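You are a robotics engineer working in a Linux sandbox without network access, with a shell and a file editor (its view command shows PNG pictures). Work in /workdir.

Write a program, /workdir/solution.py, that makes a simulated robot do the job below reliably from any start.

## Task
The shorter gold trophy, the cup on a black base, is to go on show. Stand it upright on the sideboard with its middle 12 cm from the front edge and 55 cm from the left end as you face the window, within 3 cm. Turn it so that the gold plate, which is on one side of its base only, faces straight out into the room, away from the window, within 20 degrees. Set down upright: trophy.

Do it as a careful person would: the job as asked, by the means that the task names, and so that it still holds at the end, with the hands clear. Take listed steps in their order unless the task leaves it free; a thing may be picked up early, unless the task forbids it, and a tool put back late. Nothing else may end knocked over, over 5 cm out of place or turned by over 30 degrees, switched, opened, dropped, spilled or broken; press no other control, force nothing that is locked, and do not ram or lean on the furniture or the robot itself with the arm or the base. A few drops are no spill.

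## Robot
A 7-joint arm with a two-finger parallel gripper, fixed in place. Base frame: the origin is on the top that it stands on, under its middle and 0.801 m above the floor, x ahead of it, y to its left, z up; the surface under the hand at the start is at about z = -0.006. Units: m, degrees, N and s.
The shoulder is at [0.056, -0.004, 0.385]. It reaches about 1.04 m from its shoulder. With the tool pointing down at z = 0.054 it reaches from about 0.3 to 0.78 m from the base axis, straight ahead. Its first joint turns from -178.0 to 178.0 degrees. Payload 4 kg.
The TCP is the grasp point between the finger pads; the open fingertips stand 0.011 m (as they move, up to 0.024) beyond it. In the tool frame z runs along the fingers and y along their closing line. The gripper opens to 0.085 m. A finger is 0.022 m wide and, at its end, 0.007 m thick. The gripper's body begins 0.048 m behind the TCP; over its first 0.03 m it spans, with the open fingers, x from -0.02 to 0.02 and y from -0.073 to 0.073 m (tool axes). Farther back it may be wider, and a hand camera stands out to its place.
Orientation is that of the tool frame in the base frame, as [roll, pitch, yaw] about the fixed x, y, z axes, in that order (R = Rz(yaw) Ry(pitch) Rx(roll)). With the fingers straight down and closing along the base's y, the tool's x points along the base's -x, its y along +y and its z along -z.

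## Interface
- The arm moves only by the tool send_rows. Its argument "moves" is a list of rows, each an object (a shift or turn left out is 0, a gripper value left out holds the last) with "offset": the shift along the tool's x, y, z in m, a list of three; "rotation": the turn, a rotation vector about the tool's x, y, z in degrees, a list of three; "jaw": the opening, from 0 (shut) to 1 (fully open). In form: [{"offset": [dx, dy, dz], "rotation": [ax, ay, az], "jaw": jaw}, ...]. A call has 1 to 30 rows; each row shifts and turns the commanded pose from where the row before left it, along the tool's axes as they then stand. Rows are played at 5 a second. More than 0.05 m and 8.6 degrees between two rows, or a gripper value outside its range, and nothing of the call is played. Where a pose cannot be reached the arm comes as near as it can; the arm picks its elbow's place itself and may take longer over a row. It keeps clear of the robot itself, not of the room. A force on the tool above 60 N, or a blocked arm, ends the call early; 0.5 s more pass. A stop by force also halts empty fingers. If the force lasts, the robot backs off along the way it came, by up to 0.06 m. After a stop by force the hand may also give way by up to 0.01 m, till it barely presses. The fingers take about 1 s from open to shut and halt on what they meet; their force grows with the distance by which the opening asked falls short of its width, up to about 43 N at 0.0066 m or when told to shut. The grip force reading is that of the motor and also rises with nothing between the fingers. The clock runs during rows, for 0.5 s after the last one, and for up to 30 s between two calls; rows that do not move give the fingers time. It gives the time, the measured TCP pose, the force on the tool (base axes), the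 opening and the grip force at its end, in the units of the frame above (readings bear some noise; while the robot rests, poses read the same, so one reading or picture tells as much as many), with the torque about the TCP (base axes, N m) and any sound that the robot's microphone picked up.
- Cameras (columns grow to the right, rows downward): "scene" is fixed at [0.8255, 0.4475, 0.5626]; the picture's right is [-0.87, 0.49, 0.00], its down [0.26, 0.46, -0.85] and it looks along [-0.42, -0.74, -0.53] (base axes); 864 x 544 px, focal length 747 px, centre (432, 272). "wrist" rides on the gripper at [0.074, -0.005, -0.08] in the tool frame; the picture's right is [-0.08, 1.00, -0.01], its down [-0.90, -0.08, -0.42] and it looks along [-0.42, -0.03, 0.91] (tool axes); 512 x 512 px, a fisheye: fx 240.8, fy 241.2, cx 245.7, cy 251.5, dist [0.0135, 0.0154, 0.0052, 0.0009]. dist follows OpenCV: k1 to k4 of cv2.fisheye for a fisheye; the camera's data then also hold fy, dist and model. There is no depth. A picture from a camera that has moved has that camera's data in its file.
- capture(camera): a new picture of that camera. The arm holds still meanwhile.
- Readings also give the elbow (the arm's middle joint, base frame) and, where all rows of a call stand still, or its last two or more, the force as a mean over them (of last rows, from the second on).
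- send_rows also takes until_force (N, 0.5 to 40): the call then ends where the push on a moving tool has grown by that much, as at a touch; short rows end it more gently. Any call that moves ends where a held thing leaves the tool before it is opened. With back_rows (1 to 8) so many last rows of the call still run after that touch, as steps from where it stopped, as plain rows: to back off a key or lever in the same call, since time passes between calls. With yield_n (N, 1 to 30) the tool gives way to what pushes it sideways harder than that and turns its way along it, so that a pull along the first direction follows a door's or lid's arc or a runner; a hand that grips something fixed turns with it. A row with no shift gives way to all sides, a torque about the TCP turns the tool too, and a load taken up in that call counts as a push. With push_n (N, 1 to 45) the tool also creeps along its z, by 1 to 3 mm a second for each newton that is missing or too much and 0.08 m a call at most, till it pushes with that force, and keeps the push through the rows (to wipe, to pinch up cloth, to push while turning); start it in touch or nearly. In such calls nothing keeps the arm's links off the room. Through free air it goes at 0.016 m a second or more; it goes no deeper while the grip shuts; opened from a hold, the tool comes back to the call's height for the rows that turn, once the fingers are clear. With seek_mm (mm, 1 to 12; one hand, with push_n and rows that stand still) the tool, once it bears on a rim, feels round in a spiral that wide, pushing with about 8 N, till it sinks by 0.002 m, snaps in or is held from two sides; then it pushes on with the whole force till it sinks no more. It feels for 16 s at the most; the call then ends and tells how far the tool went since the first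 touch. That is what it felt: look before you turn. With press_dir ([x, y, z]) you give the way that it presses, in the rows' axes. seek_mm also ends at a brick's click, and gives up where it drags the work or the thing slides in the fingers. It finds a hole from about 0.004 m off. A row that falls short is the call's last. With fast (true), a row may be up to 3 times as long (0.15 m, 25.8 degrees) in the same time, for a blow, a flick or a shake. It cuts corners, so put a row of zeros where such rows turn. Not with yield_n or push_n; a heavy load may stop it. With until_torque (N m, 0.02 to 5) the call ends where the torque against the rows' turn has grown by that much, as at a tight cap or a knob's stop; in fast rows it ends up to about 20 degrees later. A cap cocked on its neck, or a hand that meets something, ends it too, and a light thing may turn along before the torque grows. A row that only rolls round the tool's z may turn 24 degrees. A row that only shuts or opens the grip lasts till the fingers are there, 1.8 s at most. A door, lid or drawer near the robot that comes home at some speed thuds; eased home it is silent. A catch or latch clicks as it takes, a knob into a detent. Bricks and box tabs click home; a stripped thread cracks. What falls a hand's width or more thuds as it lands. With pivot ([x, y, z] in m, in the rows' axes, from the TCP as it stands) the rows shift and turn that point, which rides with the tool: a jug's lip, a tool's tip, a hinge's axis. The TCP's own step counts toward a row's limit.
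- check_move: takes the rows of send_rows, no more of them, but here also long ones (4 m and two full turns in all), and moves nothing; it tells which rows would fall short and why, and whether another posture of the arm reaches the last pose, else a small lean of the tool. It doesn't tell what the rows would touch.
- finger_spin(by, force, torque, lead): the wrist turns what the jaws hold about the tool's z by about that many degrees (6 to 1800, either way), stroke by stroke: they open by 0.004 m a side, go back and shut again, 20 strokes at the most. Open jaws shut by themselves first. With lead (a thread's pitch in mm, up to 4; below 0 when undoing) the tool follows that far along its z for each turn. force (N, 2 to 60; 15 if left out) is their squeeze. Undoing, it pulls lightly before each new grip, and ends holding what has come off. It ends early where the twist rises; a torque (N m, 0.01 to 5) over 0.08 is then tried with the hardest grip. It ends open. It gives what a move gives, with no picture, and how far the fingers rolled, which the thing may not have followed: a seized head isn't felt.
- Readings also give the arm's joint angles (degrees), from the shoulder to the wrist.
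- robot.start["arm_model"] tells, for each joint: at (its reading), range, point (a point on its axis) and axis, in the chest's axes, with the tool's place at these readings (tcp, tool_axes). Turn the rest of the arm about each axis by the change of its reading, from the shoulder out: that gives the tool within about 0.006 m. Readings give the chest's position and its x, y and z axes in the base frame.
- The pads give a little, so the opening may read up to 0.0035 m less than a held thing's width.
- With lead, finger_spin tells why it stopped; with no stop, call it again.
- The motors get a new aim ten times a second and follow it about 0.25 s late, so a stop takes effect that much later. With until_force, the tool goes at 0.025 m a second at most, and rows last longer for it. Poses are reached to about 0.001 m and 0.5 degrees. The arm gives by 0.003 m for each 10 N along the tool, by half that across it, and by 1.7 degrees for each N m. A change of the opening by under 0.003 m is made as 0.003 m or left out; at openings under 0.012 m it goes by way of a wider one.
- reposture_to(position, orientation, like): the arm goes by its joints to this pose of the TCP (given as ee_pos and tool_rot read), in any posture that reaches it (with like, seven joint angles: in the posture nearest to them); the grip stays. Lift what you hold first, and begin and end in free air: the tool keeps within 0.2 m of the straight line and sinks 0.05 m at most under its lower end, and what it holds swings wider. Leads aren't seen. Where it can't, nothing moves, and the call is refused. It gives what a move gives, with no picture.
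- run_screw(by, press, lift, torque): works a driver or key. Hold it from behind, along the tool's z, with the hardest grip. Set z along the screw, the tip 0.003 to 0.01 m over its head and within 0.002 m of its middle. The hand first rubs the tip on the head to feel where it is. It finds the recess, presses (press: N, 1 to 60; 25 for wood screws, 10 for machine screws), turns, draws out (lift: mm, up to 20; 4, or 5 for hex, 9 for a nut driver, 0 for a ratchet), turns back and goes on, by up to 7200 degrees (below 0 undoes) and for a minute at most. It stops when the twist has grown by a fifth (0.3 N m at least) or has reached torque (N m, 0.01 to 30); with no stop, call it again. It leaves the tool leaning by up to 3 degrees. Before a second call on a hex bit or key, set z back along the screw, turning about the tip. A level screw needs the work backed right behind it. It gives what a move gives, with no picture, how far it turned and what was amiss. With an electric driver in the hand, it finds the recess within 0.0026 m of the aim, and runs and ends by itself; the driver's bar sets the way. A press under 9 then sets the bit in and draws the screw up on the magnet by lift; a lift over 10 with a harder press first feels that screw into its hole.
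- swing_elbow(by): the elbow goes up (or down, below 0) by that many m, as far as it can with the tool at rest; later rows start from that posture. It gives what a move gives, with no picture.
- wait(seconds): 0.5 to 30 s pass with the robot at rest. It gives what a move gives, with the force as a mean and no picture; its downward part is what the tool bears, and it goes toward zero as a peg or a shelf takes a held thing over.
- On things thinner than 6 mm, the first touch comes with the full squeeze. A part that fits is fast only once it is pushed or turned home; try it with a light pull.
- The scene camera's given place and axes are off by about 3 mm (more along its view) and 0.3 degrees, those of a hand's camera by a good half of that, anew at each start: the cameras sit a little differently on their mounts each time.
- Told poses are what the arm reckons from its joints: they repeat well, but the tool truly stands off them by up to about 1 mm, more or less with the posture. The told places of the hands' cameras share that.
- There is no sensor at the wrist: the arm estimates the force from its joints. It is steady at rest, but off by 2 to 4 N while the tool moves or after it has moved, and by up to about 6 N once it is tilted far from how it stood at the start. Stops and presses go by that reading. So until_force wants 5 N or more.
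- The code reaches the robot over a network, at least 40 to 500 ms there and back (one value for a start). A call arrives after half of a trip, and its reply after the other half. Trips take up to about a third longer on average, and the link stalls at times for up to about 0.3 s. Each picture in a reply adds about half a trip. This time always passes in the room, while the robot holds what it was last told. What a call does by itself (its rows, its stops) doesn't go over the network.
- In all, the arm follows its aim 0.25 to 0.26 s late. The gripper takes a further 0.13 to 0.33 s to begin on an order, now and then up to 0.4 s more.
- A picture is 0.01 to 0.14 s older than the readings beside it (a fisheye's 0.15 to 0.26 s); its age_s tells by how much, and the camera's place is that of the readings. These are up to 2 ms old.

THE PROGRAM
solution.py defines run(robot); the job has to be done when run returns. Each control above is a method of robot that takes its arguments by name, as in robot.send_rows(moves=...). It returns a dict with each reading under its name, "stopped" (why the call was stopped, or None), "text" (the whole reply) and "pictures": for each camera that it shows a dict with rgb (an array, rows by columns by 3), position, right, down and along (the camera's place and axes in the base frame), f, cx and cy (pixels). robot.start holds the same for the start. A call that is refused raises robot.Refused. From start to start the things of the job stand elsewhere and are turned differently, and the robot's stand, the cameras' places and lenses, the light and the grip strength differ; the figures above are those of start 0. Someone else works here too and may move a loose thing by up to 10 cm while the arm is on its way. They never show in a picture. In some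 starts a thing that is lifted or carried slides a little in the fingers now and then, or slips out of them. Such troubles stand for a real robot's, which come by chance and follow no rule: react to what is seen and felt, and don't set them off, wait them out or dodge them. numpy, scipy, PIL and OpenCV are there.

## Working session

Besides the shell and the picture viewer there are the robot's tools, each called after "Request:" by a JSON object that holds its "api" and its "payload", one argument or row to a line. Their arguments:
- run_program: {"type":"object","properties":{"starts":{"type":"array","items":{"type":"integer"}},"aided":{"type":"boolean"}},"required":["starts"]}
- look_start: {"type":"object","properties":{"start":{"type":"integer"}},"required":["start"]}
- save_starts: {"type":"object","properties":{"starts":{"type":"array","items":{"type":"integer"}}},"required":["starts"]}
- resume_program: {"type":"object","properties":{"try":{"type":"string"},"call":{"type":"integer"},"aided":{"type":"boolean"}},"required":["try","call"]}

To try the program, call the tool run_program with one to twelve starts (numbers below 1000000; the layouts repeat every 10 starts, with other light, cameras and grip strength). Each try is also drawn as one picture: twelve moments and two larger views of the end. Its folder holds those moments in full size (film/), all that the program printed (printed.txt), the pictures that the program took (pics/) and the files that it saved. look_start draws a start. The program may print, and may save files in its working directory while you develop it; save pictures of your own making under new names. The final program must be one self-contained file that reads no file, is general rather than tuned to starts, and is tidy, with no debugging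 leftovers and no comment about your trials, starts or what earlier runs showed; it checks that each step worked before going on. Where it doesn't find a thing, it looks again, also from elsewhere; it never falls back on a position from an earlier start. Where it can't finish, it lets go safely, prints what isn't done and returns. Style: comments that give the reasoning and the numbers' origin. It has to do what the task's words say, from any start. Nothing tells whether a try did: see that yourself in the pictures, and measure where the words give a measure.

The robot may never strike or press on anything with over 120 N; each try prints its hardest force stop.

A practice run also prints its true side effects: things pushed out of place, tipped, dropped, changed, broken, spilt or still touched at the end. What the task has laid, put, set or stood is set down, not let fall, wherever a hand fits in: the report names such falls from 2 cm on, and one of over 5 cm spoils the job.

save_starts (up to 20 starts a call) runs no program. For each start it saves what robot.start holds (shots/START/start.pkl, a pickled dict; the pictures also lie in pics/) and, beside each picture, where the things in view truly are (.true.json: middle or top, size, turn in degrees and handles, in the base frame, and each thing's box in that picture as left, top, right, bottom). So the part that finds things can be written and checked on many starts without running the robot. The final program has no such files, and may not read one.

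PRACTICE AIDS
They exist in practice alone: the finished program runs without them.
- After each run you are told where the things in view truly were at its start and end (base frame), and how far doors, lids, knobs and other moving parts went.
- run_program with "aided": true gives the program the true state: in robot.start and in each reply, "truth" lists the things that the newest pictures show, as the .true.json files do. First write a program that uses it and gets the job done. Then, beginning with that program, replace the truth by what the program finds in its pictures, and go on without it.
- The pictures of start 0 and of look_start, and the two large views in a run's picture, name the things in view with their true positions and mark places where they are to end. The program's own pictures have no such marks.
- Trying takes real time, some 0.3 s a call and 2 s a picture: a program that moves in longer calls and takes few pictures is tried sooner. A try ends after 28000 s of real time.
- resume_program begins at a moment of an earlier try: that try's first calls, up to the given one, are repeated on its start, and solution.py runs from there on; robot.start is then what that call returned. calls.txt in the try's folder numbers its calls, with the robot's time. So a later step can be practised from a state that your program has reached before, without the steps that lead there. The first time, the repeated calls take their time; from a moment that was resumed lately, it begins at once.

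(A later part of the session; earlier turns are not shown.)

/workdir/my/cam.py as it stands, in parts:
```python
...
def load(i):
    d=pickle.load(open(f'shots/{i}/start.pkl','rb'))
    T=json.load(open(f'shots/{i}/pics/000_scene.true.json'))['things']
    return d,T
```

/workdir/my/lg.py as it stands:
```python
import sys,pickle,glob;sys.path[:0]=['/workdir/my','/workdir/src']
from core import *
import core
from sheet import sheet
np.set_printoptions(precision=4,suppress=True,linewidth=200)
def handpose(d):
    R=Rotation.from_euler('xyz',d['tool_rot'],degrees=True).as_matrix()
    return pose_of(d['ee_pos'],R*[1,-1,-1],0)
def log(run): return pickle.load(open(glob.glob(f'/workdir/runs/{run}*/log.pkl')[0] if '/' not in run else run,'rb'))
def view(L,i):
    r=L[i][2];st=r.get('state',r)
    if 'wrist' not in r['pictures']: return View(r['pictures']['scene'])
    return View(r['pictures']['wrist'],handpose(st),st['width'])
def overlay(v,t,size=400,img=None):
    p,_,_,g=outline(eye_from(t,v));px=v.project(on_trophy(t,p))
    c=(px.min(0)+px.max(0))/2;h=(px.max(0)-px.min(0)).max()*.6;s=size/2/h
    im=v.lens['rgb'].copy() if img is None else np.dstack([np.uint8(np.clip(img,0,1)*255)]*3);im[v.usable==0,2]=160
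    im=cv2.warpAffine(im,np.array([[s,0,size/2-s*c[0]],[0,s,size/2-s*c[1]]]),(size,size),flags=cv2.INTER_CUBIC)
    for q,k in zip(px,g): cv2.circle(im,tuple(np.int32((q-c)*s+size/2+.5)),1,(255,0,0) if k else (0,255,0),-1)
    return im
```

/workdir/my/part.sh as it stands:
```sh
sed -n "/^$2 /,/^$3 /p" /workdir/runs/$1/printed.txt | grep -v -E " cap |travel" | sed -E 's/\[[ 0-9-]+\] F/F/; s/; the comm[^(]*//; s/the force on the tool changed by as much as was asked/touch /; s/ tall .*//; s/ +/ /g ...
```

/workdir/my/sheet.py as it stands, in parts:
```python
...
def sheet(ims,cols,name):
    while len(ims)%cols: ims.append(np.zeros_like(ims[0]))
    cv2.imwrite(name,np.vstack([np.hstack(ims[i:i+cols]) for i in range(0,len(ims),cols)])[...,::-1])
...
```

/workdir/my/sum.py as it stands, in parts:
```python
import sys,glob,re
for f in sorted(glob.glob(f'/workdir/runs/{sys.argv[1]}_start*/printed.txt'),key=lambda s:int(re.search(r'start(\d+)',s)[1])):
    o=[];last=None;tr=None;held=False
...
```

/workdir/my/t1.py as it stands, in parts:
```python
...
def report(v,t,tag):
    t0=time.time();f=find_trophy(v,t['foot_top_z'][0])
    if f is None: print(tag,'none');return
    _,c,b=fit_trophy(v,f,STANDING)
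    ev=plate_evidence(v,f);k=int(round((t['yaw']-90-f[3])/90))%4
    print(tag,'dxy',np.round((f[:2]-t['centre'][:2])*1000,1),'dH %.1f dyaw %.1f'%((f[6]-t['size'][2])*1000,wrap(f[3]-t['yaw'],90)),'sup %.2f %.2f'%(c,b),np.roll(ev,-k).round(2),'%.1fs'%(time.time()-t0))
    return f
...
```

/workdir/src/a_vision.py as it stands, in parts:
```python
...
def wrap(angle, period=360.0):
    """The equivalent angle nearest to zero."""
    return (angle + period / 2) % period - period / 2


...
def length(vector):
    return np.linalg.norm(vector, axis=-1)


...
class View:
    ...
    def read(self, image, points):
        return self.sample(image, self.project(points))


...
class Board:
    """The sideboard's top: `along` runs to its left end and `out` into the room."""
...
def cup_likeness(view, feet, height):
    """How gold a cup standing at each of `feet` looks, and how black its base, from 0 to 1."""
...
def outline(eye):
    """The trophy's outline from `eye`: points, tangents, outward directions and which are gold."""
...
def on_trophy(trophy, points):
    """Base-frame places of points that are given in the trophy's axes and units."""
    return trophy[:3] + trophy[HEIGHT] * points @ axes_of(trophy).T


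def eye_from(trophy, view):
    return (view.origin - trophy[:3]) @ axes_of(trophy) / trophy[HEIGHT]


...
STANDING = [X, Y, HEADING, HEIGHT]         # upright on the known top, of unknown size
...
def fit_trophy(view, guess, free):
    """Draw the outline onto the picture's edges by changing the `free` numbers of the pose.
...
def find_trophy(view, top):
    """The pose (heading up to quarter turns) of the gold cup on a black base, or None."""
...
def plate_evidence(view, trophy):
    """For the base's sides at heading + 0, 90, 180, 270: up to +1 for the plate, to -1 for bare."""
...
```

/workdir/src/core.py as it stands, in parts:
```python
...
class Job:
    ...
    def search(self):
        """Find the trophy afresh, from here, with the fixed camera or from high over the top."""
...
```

Request:
{"api": "run_program", "payload": {
  "starts": [10,13,16],
  "aided": true
}}

```text
start 10: the program ran to its end; ended at 299 s after 134 calls; force stops 0; side effects: none; picture: runs/011_start10/film.png
truly, at the start (base frame, m): trophy middle [0.531, -0.16, 0.085], turned 109.0 degrees; sideboard top top [0.114, -0.081, -0.006], turned 179.0 degrees; trophy middle [0.796, -0.277, 0.147], turned 179.0 degrees
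truly, at the end (base frame, m): trophy middle [0.711, 0.012, 0.085], turned 180.0 degrees; sideboard top top [0.114, -0.081, -0.006], turned 179.0 degrees; disc player eject button middle [1.015, -0.005, 0.024], slid to -0.0 (shut 0.0, open 0.003)
truly, parts that move: disc player power button slides from 0 (shut) to 3 (open) mm: -0 at the start, -0 to -0 on the way, -0 at the end; disc player play button slides from 0 (shut) to 3 (open) mm: -0 at the start, -0 to -0 on the way, -0 at the end; disc player eject button slides from 0 (shut) to 3 (open) mm: -0 at the start, -0 to -0 on the way, -0 at the end; disc tray slides from 0 (shut) to 148 (open) mm: 0 at the start, 0 to 0 on the way, 0 at the end

start 13: the program ran to its end; ended at 258 s after 124 calls; force stops 0; side effects: none; picture: runs/011_start13/film.png
truly, at the start (base frame, m): trophy middle [0.592, 0.537, 0.096], turned -102.0 degrees; sideboard top top [0.128, 0.011, -0.001], turned -137.0 degrees
truly, at the end (base frame, m): trophy middle [0.507, 0.495, 0.096], turned -137.0 degrees; disc player power button middle [0.639, 0.604, 0.029], slid to -0.0 (shut 0.0, open 0.003); disc player play button middle [0.664, 0.628, 0.029], slid to -0.0 (shut 0.0, open 0.003)
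truly, parts that move: disc player power button slides from 0 (shut) to 3 (open) mm: -0 at the start, -0 to -0 on the way, -0 at the end; disc player play button slides from 0 (shut) to 3 (open) mm: -0 at the start, -0 to -0 on the way, -0 at the end; disc player eject button slides from 0 (shut) to 3 (open) mm: -0 at the start, -0 to -0 on the way, -0 at the end; disc tray slides from 0 (shut) to 148 (open) mm: 0 at the start, 0 to 0 on the way, 0 at the end

start 16: the program ran to its end; ended at 310 s after 128 calls; force stops 0; side effects: none; picture: runs/011_start16/film.png
truly, at the start (base frame, m): trophy middle [0.542, 0.342, 0.083], turned -94.0 degrees; sideboard top top [0.09, -0.064, -0.01], turned -135.0 degrees
truly, at the end (base frame, m): trophy middle [0.44, 0.429, 0.083], turned -135.0 degrees; sideboard top top [0.09, -0.064, -0.01], turned -135.0 degrees; disc player power button middle [0.581, 0.546, 0.02], slid to -0.0 (shut 0.0, open 0.003); disc player play button middle [0.606, 0.571, 0.02], slid to -0.0 (shut 0.0, open 0.003)
truly, parts that move: louvred window shutter slides from 0 (shut) to 560 (open) mm: 0 at the start, 0 to 0 on the way, 0 at the end; disc player power button slides from 0 (shut) to 3 (open) mm: -0 at the start, -0 to -0 on the way, -0 at the end; disc player play button slides from 0 (shut) to 3 (open) mm: -0 at the start, -0 to -0 on the way, -0 at the end; disc player eject button slides from 0 (shut) to 3 (open) mm: -0 at the start, -0 to -0 on the way, -0 at the end; disc tray slides from 0 (shut) to 148 (open) mm: 0 at the start, 0 to 0 on the way, 0 at the end
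```

```bash
cd /workdir && python3 my/sum.py 011; sh my/part.sh 011_start10 29 48; sh my/part.sh 011_start13 31 46
```

```text
10 G ... TILT67@24 slide(2,-2) STANDUPTrue G ..... ok| G G G .... TILT69@89 slide(2,-3) STANDUPTrue G .... ok|
13 G slide(-4,4) BLOCK/REACH@19 BLOCK/REACH@23 G .... ok| G G slide(0,3) TILT7@59 BLOCK/REACH@59 BLOCK/REACH@60 BLOCK/REACH@63 MOVED@65(-8,-5,12) G .... slide(2,3) . G . slide(2,1) ok|
16 G ... TILT76@24 slide(2,-3) STANDUPTrue G ..... ok| G .... TILT71@87 slide(2,-3) STANDUPTrue G .... ok|
 > note False [ 0.5949 -0.0953 -0.0057 -17.6512 0. 0. 0.1828] plate [ 1. 0. -0.3 0. ]
 > note False [ 0.5949 -0.0953 -0.0057 -17.6512 0. 0. 0.1828] plate [ 1. 0. -0.3 0. ]
 > plan_raising [ 0.715 0.0644 0.022 48.4647 0. 0. ]
31  26 73.0 [0.7149, 0.0645, 0.1521] F [0.9, -0.2, -1.1] 0.0848 0.0 ([0.657, -0.001, 0.023], 48.0, 88, [-0.012, 0.058])
 > plan_raising [ 0.7149 0.062 0.022 48.2793 0. 0. ]
33  6 75.1 [0.715, 0.062, 0.0865] F [-0.8, -0.5, -0.4] 0.0848 0.0 ([0.657, -0.001, 0.023], 48.0, 88, [-0.012, 0.058])
34  17 79.1 [0.7143, 0.0615, 0.0216] F [0.9, 0.0, -1.0] 0.0848 0.1 ([0.657, -0.001, 0.023], 48.0, 88, [-0.012, 0.058])
35  6 81.7 [0.7145, 0.0616, 0.022] F [1.0, -0.2, -0.5] 0.0632 23.5 ([0.658, -0.001, 0.023], 48.0, 88, [-0.012, 0.058])
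36  30 88.3 [0.6062, -0.0594, 0.1722] F [1.7, -1.4, -1.6] 0.0632 23.6 ([0.595, -0.072, 0.089], 47.0, 14, [-0.007, 0.185])
37  12 91.3 [0.5789, -0.0898, 0.1719] F [0.8, -0.4, 1.2] 0.0632 23.7 ([0.581, -0.088, 0.086], 47.0, 1, [-0.006, 0.178])
 > see_held True [ 0.5787 -0.0906 -0.0049 47.2892 -0.6194 0.8088 0.1828] rim [ 0.0024 0.001 -0.0023]
39  11 93.1 [0.5786, -0.0902, 0.1719] F [0.3, -0.6, -0.8] 0.0632 23.8 stopped in row 5: touch ([0.58, -0.088, 0.086], 47.0, 1, [-0.006, 0.178])
40  6 95.7 [0.5788, -0.0897, 0.1717] F [0.8, 0.1, -1.4] 0.0852 0.0 ([0.58, -0.089, 0.085], 47.0, 0, [-0.006, 0.177])
41  9 98.1 [0.5796, -0.0898, 0.2271] F [0.4, 0.2, -1.1] 0.0852 0.0 ([0.58, -0.089, 0.085], 47.0, 0, [-0.006, 0.177])
 > stand_up True
 > note True [ 0.5797 -0.0909 -0.0057 47.0844 0. 0. 0.1827] plate [0. 0. 0. 0.]
43  9 101.2 [0.7199, 0.0511, 0.2368] F [-0.3, -0.3, -1.2] 0.0852 0.1 ([0.58, -0.089, 0.085], 47.0, 0, [-0.006, 0.177])
 > note True [ 0.578 -0.0921 -0.0057 48.0098 0. 0. 0.1815] plate [-1. 0. 0. 0.]
45  15 105.6 [0.5089, 0.0293, 0.2366] F [0.5, 0.2, -0.2] 0.0852 0.1 ([0.58, -0.089, 0.085], 47.0, 0, [-0.006, 0.177])
46 reposture_to 0 107.3 [0.5093, 0.0292, 0.237] F [0.6, -1.3, -1.4] 0.0852 0.0 ([0.58, -0.089, 0.085], 47.0, 0, [-0.006, 0.177])
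 > note True [ 0.5816 -0.0925 -0.0057 48.7077 0. 0. 0.1817] plate [-1. -1. 0. 0.]
48  30 114.7 [0.4848, -0.1645, 0.2368] F [0.6, -0.2, -1.4] 0.0852 0.0 ([0.58, -0.089, 0.085], 47.0, 0, [-0.006, 0.177])

31  11 71.9 [0.5824, 0.6225, 0.2073] F [0.6, -0.1, -0.3] 0.0853 0.0 ([0.578, 0.621, 0.096], -99.0, 0, [-0.001, 0.193])
 > note True [ 0.5777 0.6203 -0.0086 -9.4113 0. 0. 0.1949] plate [0. 0. 1. 0.]
33  11 75.2 [0.5814, 0.623, 0.1725] F [0.2, -0.5, -1.3] 0.0853 0.0 ([0.578, 0.621, 0.096], -99.0, 0, [-0.001, 0.193])
34  6 77.4 [0.5815, 0.623, 0.1727] F [0.4, -0.7, -1.6] 0.0668 16.7 ([0.578, 0.621, 0.096], -99.0, 0, [-0.001, 0.193])
35  7 79.5 [0.5818, 0.6225, 0.188] F [0.6, -0.1, -4.0] 0.0673 19.8 ([0.579, 0.619, 0.112], -100.0, 1, [0.014, 0.21])
 > see_held True [ 0.5804 0.6167 0.0077 -10.1278 -1.0562 -0.6445 0.1949] rim [ 0.0007 0.0002 -0.0115]
37  14 83.1 [0.5478, 0.5709, 0.1862] F [0.5, 0.2, -4.2] 0.0675 20.1 ([0.545, 0.568, 0.111], -106.0, 1, [0.013, 0.208])
 > see_held True [ 0.5448 0.5673 0.0056 -16.2228 -0.2775 -0.1169 0.1949] rim [ 0.0006 0.0008 -0.0112]
39  14 86.8 [0.5165, 0.5173, 0.1869] F [-0.3, -0.4, -4.1] 0.0675 20.1 ([0.512, 0.516, 0.111], -125.0, 0, [0.014, 0.208])
 > see_held True [ 0.5127 0.5165 0.0059 -36.8028 -0.0398 -0.0751 0.1949] rim [ 0.0005 0.0001 -0.0108]
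41  9 89.5 [0.5033, 0.4952, 0.1864] F [0.7, -0.3, -3.8] 0.0675 20.4 ([0.499, 0.494, 0.111], -135.0, 0, [0.014, 0.208])
 > see_held True [ 0.4991 0.495 0.0048 -47.1997 0.0076 0.0019 0.1949] rim [ 0.0002 0.0004 -0.0103]
43  20 93.3 [0.5036, 0.4951, 0.1724] F [0.4, -0.6, -2.7] 0.0675 15.1 stopped in row 15: touch ([0.499, 0.494, 0.096], -135.0, 0, [-0.001, 0.193])
44  6 95.8 [0.5039, 0.4952, 0.1727] F [-1.2, -1.6, -2.3] 0.0853 0.0 ([0.5, 0.496, 0.096], -135.0, 0, [-0.001, 0.193])
45  10 98.4 [0.5036, 0.4953, 0.2354] F [0.7, -2.7, -2.1] 0.0853 0.1 ([0.5, 0.496, 0.096], -135.0, 0, [-0.001, 0.193])
```

```bash
cd /workdir && sh my/part.sh 011_start13 13 30; sh my/part.sh 011_start13 46 100; sh my/part.sh 011_start10 64 80
```

```text
 > note True [ 0.5901 0.5359 -0.0086 -11.8594 0. 0. 0.1945] plate [0. 0. 0.98 0. ]
14  12 29.4 [0.5927, 0.5379, 0.1712] F [0.5, -0.2, -1.6] 0.0853 0.0 ([0.592, 0.537, 0.096], -102.0, 0, [-0.001, 0.193])
15  6 31.5 [0.593, 0.5377, 0.1711] F [0.8, -0.6, -1.7] 0.0668 17.2 ([0.592, 0.537, 0.096], -102.0, 0, [-0.001, 0.193])
16  7 34.2 [0.5918, 0.5385, 0.1881] F [1.4, 1.1, 0.9] 0.0665 16.1 ([0.59, 0.54, 0.097], -100.0, 1, [-0.001, 0.195])
 > see_held True [ 0.5885 0.5401 -0.0074 -10.3531 1.1127 0.3174 0.1945] rim [-0.0042 0.0004 0.0039]
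18  11 36.6 [0.5926, 0.539, 0.1878] F [0.6, 1.6, -1.0] 0.0665 16.1 stopped in row 7: touch ([0.591, 0.54, 0.097], -100.0, 1, [-0.001, 0.195])
19  30 40.2 [0.5829, 0.6166, 0.1867] F [1.1, -3.2, 3.9] 0.0665 18.3 [('out of reach, approached as far as the arm can', 'row 15 (row 15: joint 4 at its end (1 is at the shoulder); short by 0
20  10 44.0 [0.5811, 0.6271, 0.1623] F [2.3, -3.2, 6.8] 0.066 9.7 ([0.579, 0.623, 0.097], -99.0, 2, [-0.001, 0.195])
21  6 47.0 [0.5814, 0.6269, 0.1622] F [1.4, -0.7, 0.4] 0.0853 0.1 ([0.578, 0.621, 0.096], -99.0, 0, [-0.001, 0.193])
22  6 48.9 [0.5814, 0.6269, 0.1622] F [1.3, -0.6, 0.4] 0.0853 0.1 ([0.578, 0.621, 0.096], -99.0, 0, [-0.001, 0.193])
23  11 50.3 [0.5786, 0.6263, 0.1577] F [1.3, -0.1, -0.2] 0.0853 0.1 [('out of reach, approached as far as the arm can', 'row 2 (row 2: joint 4 at its end (1 is at the shoulder); short by 0.0
EPISODE 0
 > note True [ 0.5765 0.6188 -0.0086 -8.7709 0. 0. 0.1956] plate [0. 0. 0. 0.]
25  7 53.3 [0.5056, 0.5581, 0.1976] F [0.0, -0.4, -2.5] 0.0853 0.1 ([0.578, 0.621, 0.096], -99.0, 0, [-0.001, 0.193])
26  30 60.0 [0.404, 0.5192, 0.2477] F [0.3, 0.7, -1.6] 0.0853 0.0 ([0.578, 0.621, 0.096], -99.0, 0, [-0.001, 0.193])
 > note False [ 0.5765 0.6188 -0.0086 -8.7709 0. 0. 0.1956] plate [0. 0. 0. 0.]
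 > note True [ 0.5765 0.6188 -0.0086 -8.7709 0. 0. 0.1956] plate [0. 0. 1. 0.]
 > plan_grip (array([ 0.5805, 0.6212, 0.1731, 30.1605, 12.5606, -21.6155]), np.float64(-38.342483653293584)) gap 0.165
29  30 68.4 [0.5802, 0.6207, 0.2378] F [0.5, -0.6, -2.0] 0.0853 0.0 ([0.578, 0.621, 0.096], -99.0, 0, [-0.001, 0.193])

 > note True [ 0.4993 0.4959 -0.0086 -45.5696 0. 0. 0.1944] plate [0. 0. 1. 0.]
47  16 103.0 [0.3261, 0.5956, 0.2465] F [0.0, -1.1, -0.8] 0.0853 0.0 ([0.5, 0.496, 0.096], -135.0, 0, [-0.001, 0.193])
 > note True [ 0.5009 0.4919 -0.0086 -45.4606 0. 0. 0.195 ] plate [0. 0. 1. 0.]
EPISODE ok
 > plan_grip (array([ 0.5009, 0.4919, 0.1714, -71.8529, -0. , -0. ]), np.float64(8.62237238726685)) gap 0.163
 > plan_grip (array([ 0.5009, 0.4919, 0.1714, -11.8529, -0. , -0. ]), np.float64(-66.35566416338028)) gap 0.151
49  14 107.7 [0.5008, 0.4918, 0.2364] F [-1.3, -0.3, -2.0] 0.0853 0.0 ([0.5, 0.496, 0.096], -135.0, 0, [-0.001, 0.193])
50 reposture_to 0 109.2 [0.5006, 0.4922, 0.2368] F [-0.2, -0.9, -2.5] 0.0853 0.0 ([0.5, 0.496, 0.096], -135.0, 0, [-0.001, 0.193])
 > note True [ 0.4951 0.4963 -0.0086 -46.4517 0. 0. 0.1933] plate [0. 0. 1. 0.]
52  11 112.6 [0.4949, 0.4957, 0.2047] F [0.0, -0.7, -1.2] 0.0853 0.1 ([0.5, 0.496, 0.096], -135.0, 0, [-0.001, 0.193])
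 > note True [ 0.4951 0.4965 -0.0086 -46.972 0. 0. 0.1941] plate [0. 0. 1. 0.]
54  11 116.0 [0.4954, 0.4969, 0.1698] F [-0.9, -1.5, -0.6] 0.0853 0.0 ([0.5, 0.496, 0.096], -135.0, 0, [-0.001, 0.193])
55  6 119.6 [0.4956, 0.4962, 0.1705] F [0.6, -0.9, -0.6] 0.0685 12.3 ([0.499, 0.495, 0.096], -135.0, 0, [-0.001, 0.193])
56  7 122.1 [0.4952, 0.4967, 0.1859] F [-0.5, -1.7, 1.1] 0.0668 17.8 ([0.499, 0.495, 0.097], -134.0, 0, [-0.001, 0.194])
 > see_held True [ 0.497 0.4948 -0.0072 -43.5737 -0.5888 -0.4531 0.1941] rim [ 0.0003 -0.0001 0.0029]
58  12 124.1 [0.496, 0.4964, 0.186] F [-0.7, -1.1, -1.4] 0.0668 17.5 stopped in row 5: touch ([0.5, 0.495, 0.097], -134.0, 1, [-0.001, 0.194])
59  30 129.3 [0.4694, 0.607, 0.1696] F [-0.8, -1.9, 4.2] 0.066 13.8 [('out of reach, approached as far as the arm can', 'row 19 (row 19: joint 4 at its end (1 is at the shoulder); short by 0
60  11 132.3 [0.4655, 0.6132, 0.1646] F [-2.7, -9.1, 27.2] 0.0695 23.1 [('out of reach, approached as far as the arm can', 'row 6 (row 6: joint 4 at its end (1 is at the shoulder); short by 
61  6 135.2 [0.4665, 0.613, 0.1642] F [-0.4, -0.9, -1.8] 0.0848 0.0 ([0.486, 0.593, 0.097], -140.0, 1, [-0.001, 0.195])
62  6 137.0 [0.4664, 0.6129, 0.1641] F [-0.5, -0.8, -1.6] 0.0853 0.4 ([0.486, 0.593, 0.097], -140.0, 1, [-0.001, 0.194])
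63  10 138.8 [0.4658, 0.6144, 0.1761] F [0.1, -0.9, -2.7] 0.0848 0.2 [('out of reach, approached as far as the arm can', 'row 5 (row 5: joint 4 at its end (1 is at the shoulder); short by 0.
EPISODE 1
 > note True [ 0.4845 0.5957 -0.0086 -50.3456 0. 0. 0.1963] plate [0. 0. 0. 0.]
65  30 146.2 [0.53, 0.4219, 0.2406] F [0.9, 0.5, -2.1] 0.0848 0.1 ([0.478, 0.588, 0.096], -128.0, 0, [-0.001, 0.193])
66  6 148.0 [0.5372, 0.4021, 0.2467] F [1.2, 0.7, -3.2] 0.0848 0.1 ([0.478, 0.588, 0.096], -128.0, 0, [-0.001, 0.193])
 > note False [ 0.4845 0.5957 -0.0086 -50.3456 0. 0. 0.1963] plate [0. 0. 0. 0.]
 > note True [ 0.4817 0.5889 -0.0086 -37.5215 0. 0. 0.1945] plate [ 0. 0. 0. -0.33]
69  30 156.2 [0.5336, 0.3971, 0.2465] F [0.5, -0.6, -0.7] 0.0848 0.0 ([0.478, 0.588, 0.096], -128.0, 0, [-0.001, 0.193])
70  11 159.1 [0.5331, 0.3959, 0.2458] F [1.3, -1.3, -2.0] 0.0848 0.2 ([0.478, 0.588, 0.096], -128.0, 0, [-0.001, 0.193])
71 reposture_to 0 161.5 [0.5331, 0.3961, 0.2463] F [0.2, -1.1, -1.4] 0.0848 0.1 ([0.478, 0.588, 0.096], -128.0, 0, [-0.001, 0.193])
 > note False [ 0.4817 0.5889 -0.0086 -37.5215 0. 0. 0.1945] plate [ 0. 0. 0. -0.33]
 > note True [ 0.4817 0.5889 -0.0086 -37.5215 0. 0. 0.1945] plate [ 0. 0. 0. -0.67]
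74  9 165.6 [0.5517, 0.4674, 0.2447] F [-1.4, -0.5, -1.7] 0.0848 0.1 ([0.478, 0.588, 0.096], -128.0, 0, [-0.001, 0.193])
 > note False [ 0.4817 0.5889 -0.0086 -37.5215 0. 0. 0.1945] plate [ 0. 0. 0. -0.67]
 > note True [ 0.4817 0.5889 -0.0086 -37.5215 0. 0. 0.1945] plate [ 0. 0. 0. -0.99]
77  10 169.9 [0.6022, 0.5192, 0.2463] F [0.4, -1.1, -1.0] 0.0848 0.1 ([0.478, 0.588, 0.096], -128.0, 0, [-0.001, 0.193])
 > note False [ 0.4817 0.5889 -0.0086 -37.5215 0. 0. 0.1945] plate [ 0. 0. 0. -0.99]
 > note True [ 0.4817 0.5889 -0.0086 -37.5215 0. 0. 0.1945] plate [ 0. 0. 0. -1.31]
80  7 173.4 [0.6234, 0.4468, 0.3059] F [0.1, 0.7, -2.4] 0.0848 0.1 ([0.478, 0.588, 0.096], -128.0, 0, [-0.001, 0.193])
 > note False [ 0.4817 0.5889 -0.0086 -37.5215 0. 0. 0.1945] plate [ 0. 0. 0. -1.31]
 > note True [ 0.4817 0.5889 -0.0086 -37.5215 0. 0. 0.1945] plate [ 0. 0. 0. -1.64]
 > plan_grip (array([ 0.4851, 0.5905, 0.1717, 24.4105, 8.2654, -18.2122]), np.float64(-9.591847271809456)) gap 0.163
83  14 178.7 [0.4849, 0.5904, 0.2365] F [-0.2, -0.9, -2.0] 0.0848 0.0 ([0.478, 0.588, 0.096], -128.0, 0, [-0.001, 0.193])
 > note True [ 0.4767 0.5877 -0.0086 -39.1052 0. 0. 0.1938] plate [ 0. 0. 0. -1.64]
85  11 182.3 [0.4809, 0.5896, 0.2057] F [0.2, -1.3, -0.3] 0.0848 0.2 ([0.478, 0.588, 0.096], -128.0, 0, [-0.001, 0.193])
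 > note True [ 0.4762 0.5877 -0.0086 -39.955 0. 0. 0.1943] plate [ 0. 0. 0. -1.64]
87  11 185.6 [0.4797, 0.5888, 0.171] F [1.0, 0.6, -1.6] 0.0848 0.0 ([0.478, 0.588, 0.096], -128.0, 0, [-0.001, 0.193])
88  6 188.4 [0.4797, 0.5889, 0.1707] F [1.3, 0.9, -1.5] 0.0668 18.4 ([0.478, 0.588, 0.096], -128.0, 0, [-0.001, 0.193])
89  7 190.5 [0.4797, 0.589, 0.1868] F [0.7, -0.5, -4.7] 0.066 16.6 ([0.478, 0.588, 0.112], -128.0, 0, [0.015, 0.209])
 > see_held True [ 0.4769 0.5863 0.0077 -38.0563 -0.4025 -0.0037 0.1943] rim [ 0.001 0.0001 -0.0117]
91  13 193.9 [0.541, 0.5879, 0.1849] F [0.7, -0.1, -2.9] 0.066 16.3 ([0.539, 0.588, 0.11], -130.0, 0, [0.013, 0.207])
 > see_held True [ 0.5383 0.5868 0.0067 -40.5381 0.0181 0.0284 0.1943] rim [ 0.0015 0. -0.0125]
93  18 198.4 [0.5955, 0.5523, 0.1847] F [0.6, -1.2, -4.9] 0.066 16.7 ([0.59, 0.551, 0.11], -132.0, 2, [0.011, 0.208])
 > see_held True [ 0.5859 0.55 0.006 -42.4138 -0.4308 2.0712 0.1943] rim [ 0.0014 -0.0002 -0.0119]
95  16 202.5 [0.5298, 0.5109, 0.1855] F [1.6, 0.6, -5.0] 0.066 16.2 ([0.527, 0.511, 0.111], -136.0, 0, [0.014, 0.208])
 > see_held True [ 0.5265 0.5097 0.0067 -46.2441 -0.1732 0.0961 0.1943] rim [ 0.0016 -0.0002 -0.012 ]
97  10 205.9 [0.5023, 0.4965, 0.1877] F [2.1, 0.8, 1.6] 0.0665 17.6 ([0.513, 0.502, 0.099], -137.0, 5, [-0.001, 0.199])
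 > see_held True [ 0.5196 0.5053 -0.0041 -48.1945 2.354 -4.4846 0.1943] rim [ 0.0016 -0.0003 0.0029]
99  8 208.5 [0.5173, 0.5035, 0.188] F [0.3, 0.2, -2.8] 0.0665 16.9 ([0.521, 0.505, 0.098], -137.0, 0, [0.001, 0.195])

64  18 145.1 [0.6881, -0.0044, 0.1784] F [0.1, -0.1, -4.1] 0.0628 18.9 ([0.689, -0.005, 0.101], 139.0, 1, [0.009, 0.193])
 > see_held True [ 0.6868 -0.0061 0.0094 139.6034 -0.3234 0.2404 0.1828] rim [-0.0001 0.0009 -0.0102]
66  16 149.1 [0.7088, 0.0134, 0.1784] F [0.1, 0.0, -3.8] 0.0628 19.3 ([0.71, 0.014, 0.101], 179.0, 0, [0.009, 0.192])
 > see_held True [ 0.7087 0.0125 0.0092 178.9807 0.1872 0.0813 0.1828] rim [-0. 0.0014 -0.0099]
68  21 152.8 [0.709, 0.0132, 0.1632] F [0.3, -0.2, -2.6] 0.0628 18.6 stopped in row 14: touch ([0.71, 0.014, 0.086], 179.0, 1, [-0.006, 0.177])
69  6 155.4 [0.709, 0.0134, 0.1632] F [-0.7, -0.4, -1.2] 0.0852 0.0 ([0.71, 0.014, 0.085], 179.0, 0, [-0.006, 0.177])
70  10 158.0 [0.7094, 0.0131, 0.2277] F [-0.8, 1.5, -2.3] 0.0852 0.0 ([0.71, 0.014, 0.085], 179.0, 0, [-0.006, 0.177])
 > note True [ 0.7082 0.0123 -0.0057 178.9997 0. 0. 0.1826] plate [-1. -1. -1. 0.]
72  16 162.6 [0.7074, 0.2125, 0.2365] F [-0.1, 0.0, -2.3] 0.0852 0.0 ([0.71, 0.014, 0.085], 179.0, 0, [-0.006, 0.177])
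 > note True [ 0.7102 0.0109 -0.0057 179.0619 0. 0. 0.1831] plate [0. 0. 0. 1.]
EPISODE ok
 > plan_grip (array([ 0.7102, 0.0109, 0.1628, -119.0373, -0. , 0. ]), np.float64(29.340932701653358)) gap 0.151
 > plan_grip (array([ 0.7102, 0.0109, 0.1628, -119.0373, -0. , 0. ]), np.float64(22.121404578310845)) gap 0.151
 > plan_grip (array([ 0.7102, 0.0109, 0.1628, -69.0373, -0. , -0. ]), np.float64(-49.03591763043399)) gap 0.143
74  24 169.2 [0.711, 0.0114, 0.2288] F [0.3, -0.5, -1.4] 0.0852 0.0 ([0.71, 0.014, 0.085], 179.0, 0, [-0.006, 0.177])
 > note True [ 0.7082 0.0145 -0.0057 177.9367 0. 0. 0.1819] plate [0. 0. 0. 1.]
76  11 172.8 [0.7082, 0.0147, 0.1963] F [0.1, -1.3, -2.3] 0.0852 0.0 ([0.71, 0.014, 0.085], 179.0, 0, [-0.006, 0.177])
 > note True [ 0.7078 0.0145 -0.0057 177.7294 0. 0. 0.1826] plate [0. 0. 0. 1.]
78  11 176.1 [0.708, 0.0143, 0.1621] F [0.5, 0.5, -1.0] 0.0852 0.0 ([0.71, 0.014, 0.085], 179.0, 0, [-0.006, 0.177])
79  6 178.1 [0.7073, 0.0141, 0.1624] F [0.5, 0.7, -1.4] 0.0628 19.9 ([0.709, 0.014, 0.086], 179.0, 0, [-0.006, 0.177])
80  7 180.1 [0.7074, 0.0144, 0.177] F [0.3, 0.9, -3.9] 0.0628 20.1 ([0.709, 0.014, 0.1], 179.0, 0, [0.008, 0.192])
```

```bash
cd /workdir/my && cat sheet.py && cat > t_miss.py <<'E'
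from lg import *
def truth(r):
    x=[x for x in r['truth'] if x['name']=='trophy' and x['size'][2]<.25]
    if not x: return None
    x=x[0];return np.r_[x['centre'][:2],x['foot_top_z'][0],x['yaw'],0,0,x['size'][2]]
if __name__=='__main__':
  ims=[]
  for run,ii,top in (('011_start13',(27,67,72,75,78,81),-.0086),):
    L=log(run)
    for i in ii:
        v=view(L,i);t=truth(L[i][2]);t[2]=top
        f,c,b=fit_trophy(v,t,STANDING)
        print(i,t,f,round(c,2),round(b,2),cup_likeness(v,f[None,:3],f[6]))
        ims+= [cv2.resize(v.lens['rgb'],(400,400)),overlay(v,f),overlay(v,f,img=v.gold)]
  cv2.imwrite('/tmp/a.png',np.vstack([np.hstack(ims[k::3]) for k in range(3)])[...,::-1])
E
python3 t_miss.py
```

```text
import pickle,sys,cv2,numpy as np
def sheet(ims,cols,name):
    while len(ims)%cols: ims.append(np.zeros_like(ims[0]))
    cv2.imwrite(name,np.vstack([np.hstack(ims[i:i+cols]) for i in range(0,len(ims),cols)])[...,::-1])
if __name__=='__main__':
    for a,b in ((0,10),(10,20)):
        S=[];W=[]
        for i in range(a,b):
            d=pickle.load(open(f'shots/{i}/start.pkl','rb'))
            s=cv2.resize(d['pictures']['scene']['rgb'],None,fx=.66,fy=.66,interpolation=cv2.INTER_AREA);cv2.putText(s,str(i),(5,30),0,1,(255,0,0),2);S.append(s)
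            s=d['pictures']['wrist']['rgb'].copy();cv2.putText(s,str(i),(5,30),0,1,(255,0,0),2);W.append(s)
            print(i,d['ee_pos'],d['tool_rot'],d['joint angles'])
        sheet(S,3,f'my/scene{a}.png');sheet(W,4,f'my/wrist{a}.png')
27 [  0.578    0.621   -0.0086 -99.       0.       0.       0.194 ] [  0.5902   0.6281  -0.0086 -98.559    0.       0.       0.1954] 0.5 0.92 (array([0.8706]), array([1.]))
67 [   0.478     0.588    -0.0086 -128.        0.        0.        0.194 ] [   0.4842    0.5968   -0.0086 -127.4929    0.        0.        0.1966] 0.46 0.96 (array([0.8524]), array([1.]))
72 [   0.478     0.588    -0.0086 -128.        0.        0.        0.194 ] [   0.4794    0.5949   -0.0086 -127.3357    0.        0.        0.1938] 0.47 1.0 (array([0.8821]), array([1.]))
75 [   0.478     0.588    -0.0086 -128.        0.        0.        0.194 ] [   0.4767    0.592    -0.0086 -127.6468    0.        0.        0.1933] 0.39 1.0 (array([0.9246]), array([0.9941]))
78 [   0.478     0.588    -0.0086 -128.        0.        0.        0.194 ] [   0.4752    0.5921   -0.0086 -128.2736    0.        0.        0.1932] 0.3 0.84 (array([0.8916]), array([0.6093]))
81 [   0.478     0.588    -0.0086 -128.        0.        0.        0.194 ] [   0.4766    0.593    -0.0086 -128.0797    0.        0.        0.1925] 0.45 0.96 (array([0.8872]), array([0.9068]))
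```

View /tmp/a.png

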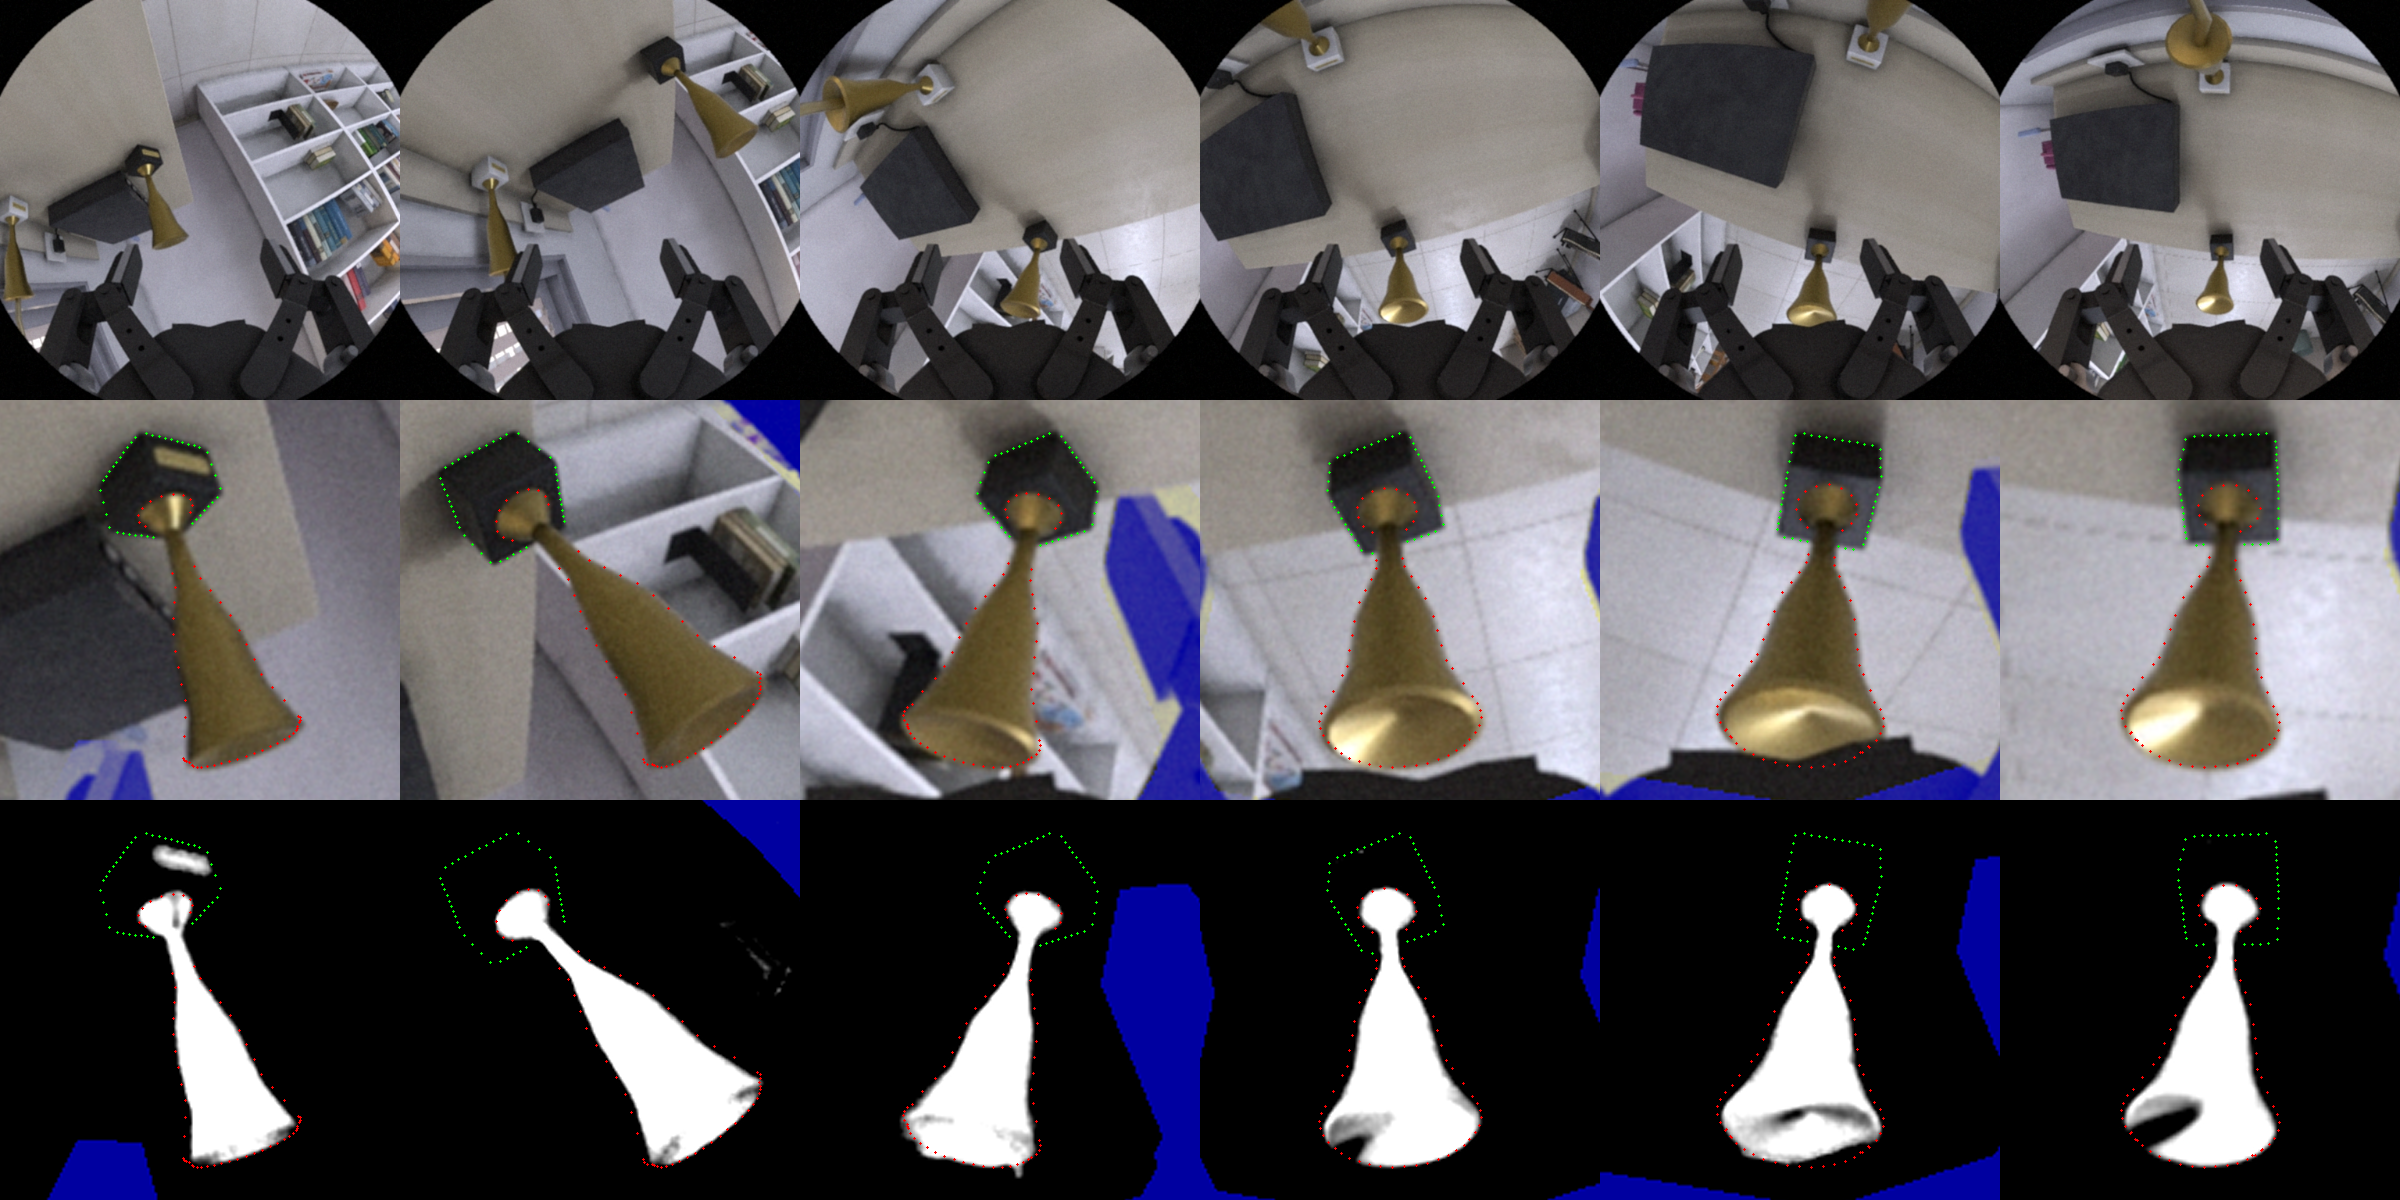

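```bash
cd /workdir/my && nproc && cat > ev.py <<'E'
import os;os.environ['OMP_NUM_THREADS']=os.environ['OPENBLAS_NUM_THREADS']='1'
from lg import *
import re,multiprocessing as mp
cv2.setNumThreads(1)
def one(f):
    L=log(f);txt=open(f.replace('log.pkl','printed.txt')).read()
    m=re.search(r'survey heading (\S+) front (\S+) end (\S+) top (\S+)',txt)
    if not m: return []
    B=Board(*map(float,m.groups()));out=[]
    for i,(n,k,r) in enumerate(L):
        if n not in('capture',) or 'truth' not in r or r['state']['width']<.08: continue
        x=[x for x in r['truth'] if x['name']=='trophy' and x['size'][2]<.25]
        v=view(L,i);t=find_trophy(v,B.top)
        if not x or x[0]['tilt']>5: out.append((f,i,k['camera'],None,t,None,None));continue
        x=x[0];tr=np.r_[x['centre'][:2],x['foot_top_z'][0],x['yaw'],0,0,x['size'][2]]
        vis=np.isfinite(v.read(v.light,on_trophy(tr,outline(eye_from(tr,v))[0]))).mean()
        out.append((f,i,k['camera'],tr,t,vis,None if t is None else plate_evidence(v,t)))
    return out
if __name__=='__main__':
    fs=sorted(sum([glob.glob(f'/workdir/runs/{p}_*/log.pkl') for p in sys.argv[1:]],[]))
    R=sum(mp.Pool().map(one,fs,1),[]);pickle.dump(R,open('/tmp/ev.pkl','wb'))
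    nm=lambda r:(r[0].split('/')[3],r[1])
    for cam in('wrist','scene'):
        S=[r for r in R if r[2]==cam and r[3] is not None and r[5]>.85]
        print(cam,len(S),'missed',[nm(r) for r in S if r[4] is None])
        S=[r for r in R if r[2]==cam and r[3] is not None and r[4] is not None]
        if not S: continue
        e=np.array([(length(r[3][:2]-r[4][:2]),abs(wrap(r[3][3]-r[4][3],90)),abs(r[3][6]-r[4][6])) for r in S]);print(np.percentile(e,[50,95,99,100],axis=0).T)
        print('far',[nm(r) for r,q in zip(S,e) if q[0]>.014 or q[1]>8])
        bad=[];n=0
        for r in S:
            side=int(round(wrap(r[3][3]-90-r[4][3])/90))%4;sg=-np.ones(4);sg[side]=1;n+=(np.abs(r[6])>.5).sum()
            if (r[6]*sg).min()<-.1: bad.append((nm(r),side,r[6].round(2)))
        print('plate',n,bad)
    print('false',[(nm(r),r[4][:2]) for r in R if r[3] is None and r[4] is not None])
E
time python3 ev.py 006 007 008 009 011
```

```text
2
wrist 464 missed [('006_start3', 7), ('007_start4', 7), ('007_start4', 31), ('007_start5', 7), ('007_start6', 10), ('007_start7', 5), ('007_start7', 15), ('007_start9', 9), ('008_start4', 7), ('008_start9', 9), ('009_start11', 78), ('009_start11', 104), ('009_start11', 120), ('009_start18', 92), ('009_start18', 104), ('009_start18', 177), ('009_start4', 7), ('009_start4', 27), ('009_start9', 9), ('011_start13', 7), ('011_start13', 27), ('011_start13', 67), ('011_start13', 72), ('011_start13', 75), ('011_start13', 78), ('011_start13', 81), ('011_start16', 9)]
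[[ 0.0022  0.0052  0.0072  0.0087]
 [ 0.5537  2.5249  5.2284 40.7619]
 [ 0.0006  0.0027  0.0046  0.0066]]
far [('007_start7', 11), ('009_start10', 88), ('009_start18', 180)]
plate 128 []
scene 17 missed [('009_start11', 79)]
[[0.0036 0.008  0.0098 0.0103]
 [0.5212 0.7428 0.777  0.7856]
 [0.0006 0.0024 0.0024 0.0024]]
far []
plate 12 []
false []
real	2m49.008s
user	5m13.721s
sys	0m4.230s
```

```bash
cd /workdir/my && cat > ev2.py <<'E'
from lg import *
import re
R=pickle.load(open('/tmp/ev.pkl','rb'));ims=[];Ls={}
for f,i,cam,tr,t,vis,pl in R:
    if tr is None: continue
    miss=t is None and vis>.85;far=t is not None and (abs(wrap(tr[3]-t[3],90))>6 or length(tr[:2]-t[:2])>.014)
    if miss or far:
        if f not in Ls: Ls={f:log(f)}
        v=view(Ls[f],i);top=float(re.search(r'survey heading .* top (\S+)',open(f.replace('log.pkl','printed.txt')).read())[1])
        g=tr.copy();g[2]=top;g,c,b=fit_trophy(v,g if miss else t,STANDING)
        print(len(ims),f.split('/')[3],i,'miss' if miss else 'far %.0f'%wrap(tr[3]-t[3],90),'%.2f %.2f'%(c,b),np.ravel(cup_likeness(v,g[None,:3],g[6])).round(2),'d %.2f'%length(v.origin-g[:3]))
        im=overlay(v,g,250);cv2.putText(im,str(len(ims)),(3,20),0,.7,(255,255,0),2);ims.append(im)
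sheet(ims,8,'/tmp/a.png')
E
python3 ev2.py
```

```text
0 006_start3 7 miss 0.83 0.64 [0.2 0. ] d 0.53
1 007_start4 7 miss 0.94 0.20 [0.18 0.  ] d 0.53
2 007_start4 31 miss 0.97 0.00 [0.2 0. ] d 0.36
3 007_start5 7 miss 1.00 0.00 [0.2 0. ] d 0.53
4 007_start6 10 miss 0.92 0.00 [0.2 0. ] d 0.54
5 007_start7 5 miss 0.89 0.71 [0.25 0.  ] d 0.54
6 007_start7 11 far 41 0.38 0.98 [0.99 1.  ] d 0.40
7 007_start7 15 miss 0.51 0.98 [0.92 0.98] d 0.40
8 007_start9 9 miss 0.86 0.95 [0.23 0.05] d 0.53
9 008_start4 7 miss 1.00 0.80 [0.19 0.  ] d 0.53
10 008_start9 9 miss 0.89 0.67 [0.23 0.03] d 0.53
11 009_start10 88 far 19 0.54 0.98 [0.81 0.87] d 0.42
12 009_start11 78 miss 0.97 0.00 [0.2  0.01] d 0.33
13 009_start11 79 miss 0.03 0.89 [0.35 0.99] d 0.85
14 009_start11 104 miss 0.47 0.95 [0.88 1.  ] d 0.41
15 009_start11 120 miss 0.47 0.97 [0.86 0.95] d 0.41
16 009_start18 92 miss 0.45 1.00 [0.93 1.  ] d 0.40
17 009_start18 104 miss 0.51 0.98 [0.84 0.88] d 0.40
18 009_start18 177 miss 0.94 0.00 [0.2 0. ] d 0.33
19 009_start18 180 far 12 0.98 0.58 [0.82 1.  ] d 0.34
20 009_start4 7 miss 0.94 0.00 [0.18 0.  ] d 0.53
21 009_start4 27 miss 1.00 1.00 [0.2 0. ] d 0.36
22 009_start9 9 miss 0.89 0.67 [0.23 0.03] d 0.53
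23 011_start13 7 miss 0.83 0.75 [0.2 0. ] d 0.54
24 011_start13 27 miss 0.50 0.92 [0.87 1.  ] d 0.42
25 011_start13 67 miss 0.46 0.96 [0.85 1.  ] d 0.36
26 011_start13 72 miss 0.47 1.00 [0.88 1.  ] d 0.44
27 011_start13 75 miss 0.39 1.00 [0.92 0.99] d 0.41
28 011_start13 78 miss 0.30 0.84 [0.89 0.61] d 0.41
29 011_start13 81 miss 0.45 0.96 [0.89 0.91] d 0.49
30 011_start16 9 miss 1.00 0.00 [0.2 0. ] d 0.54
```

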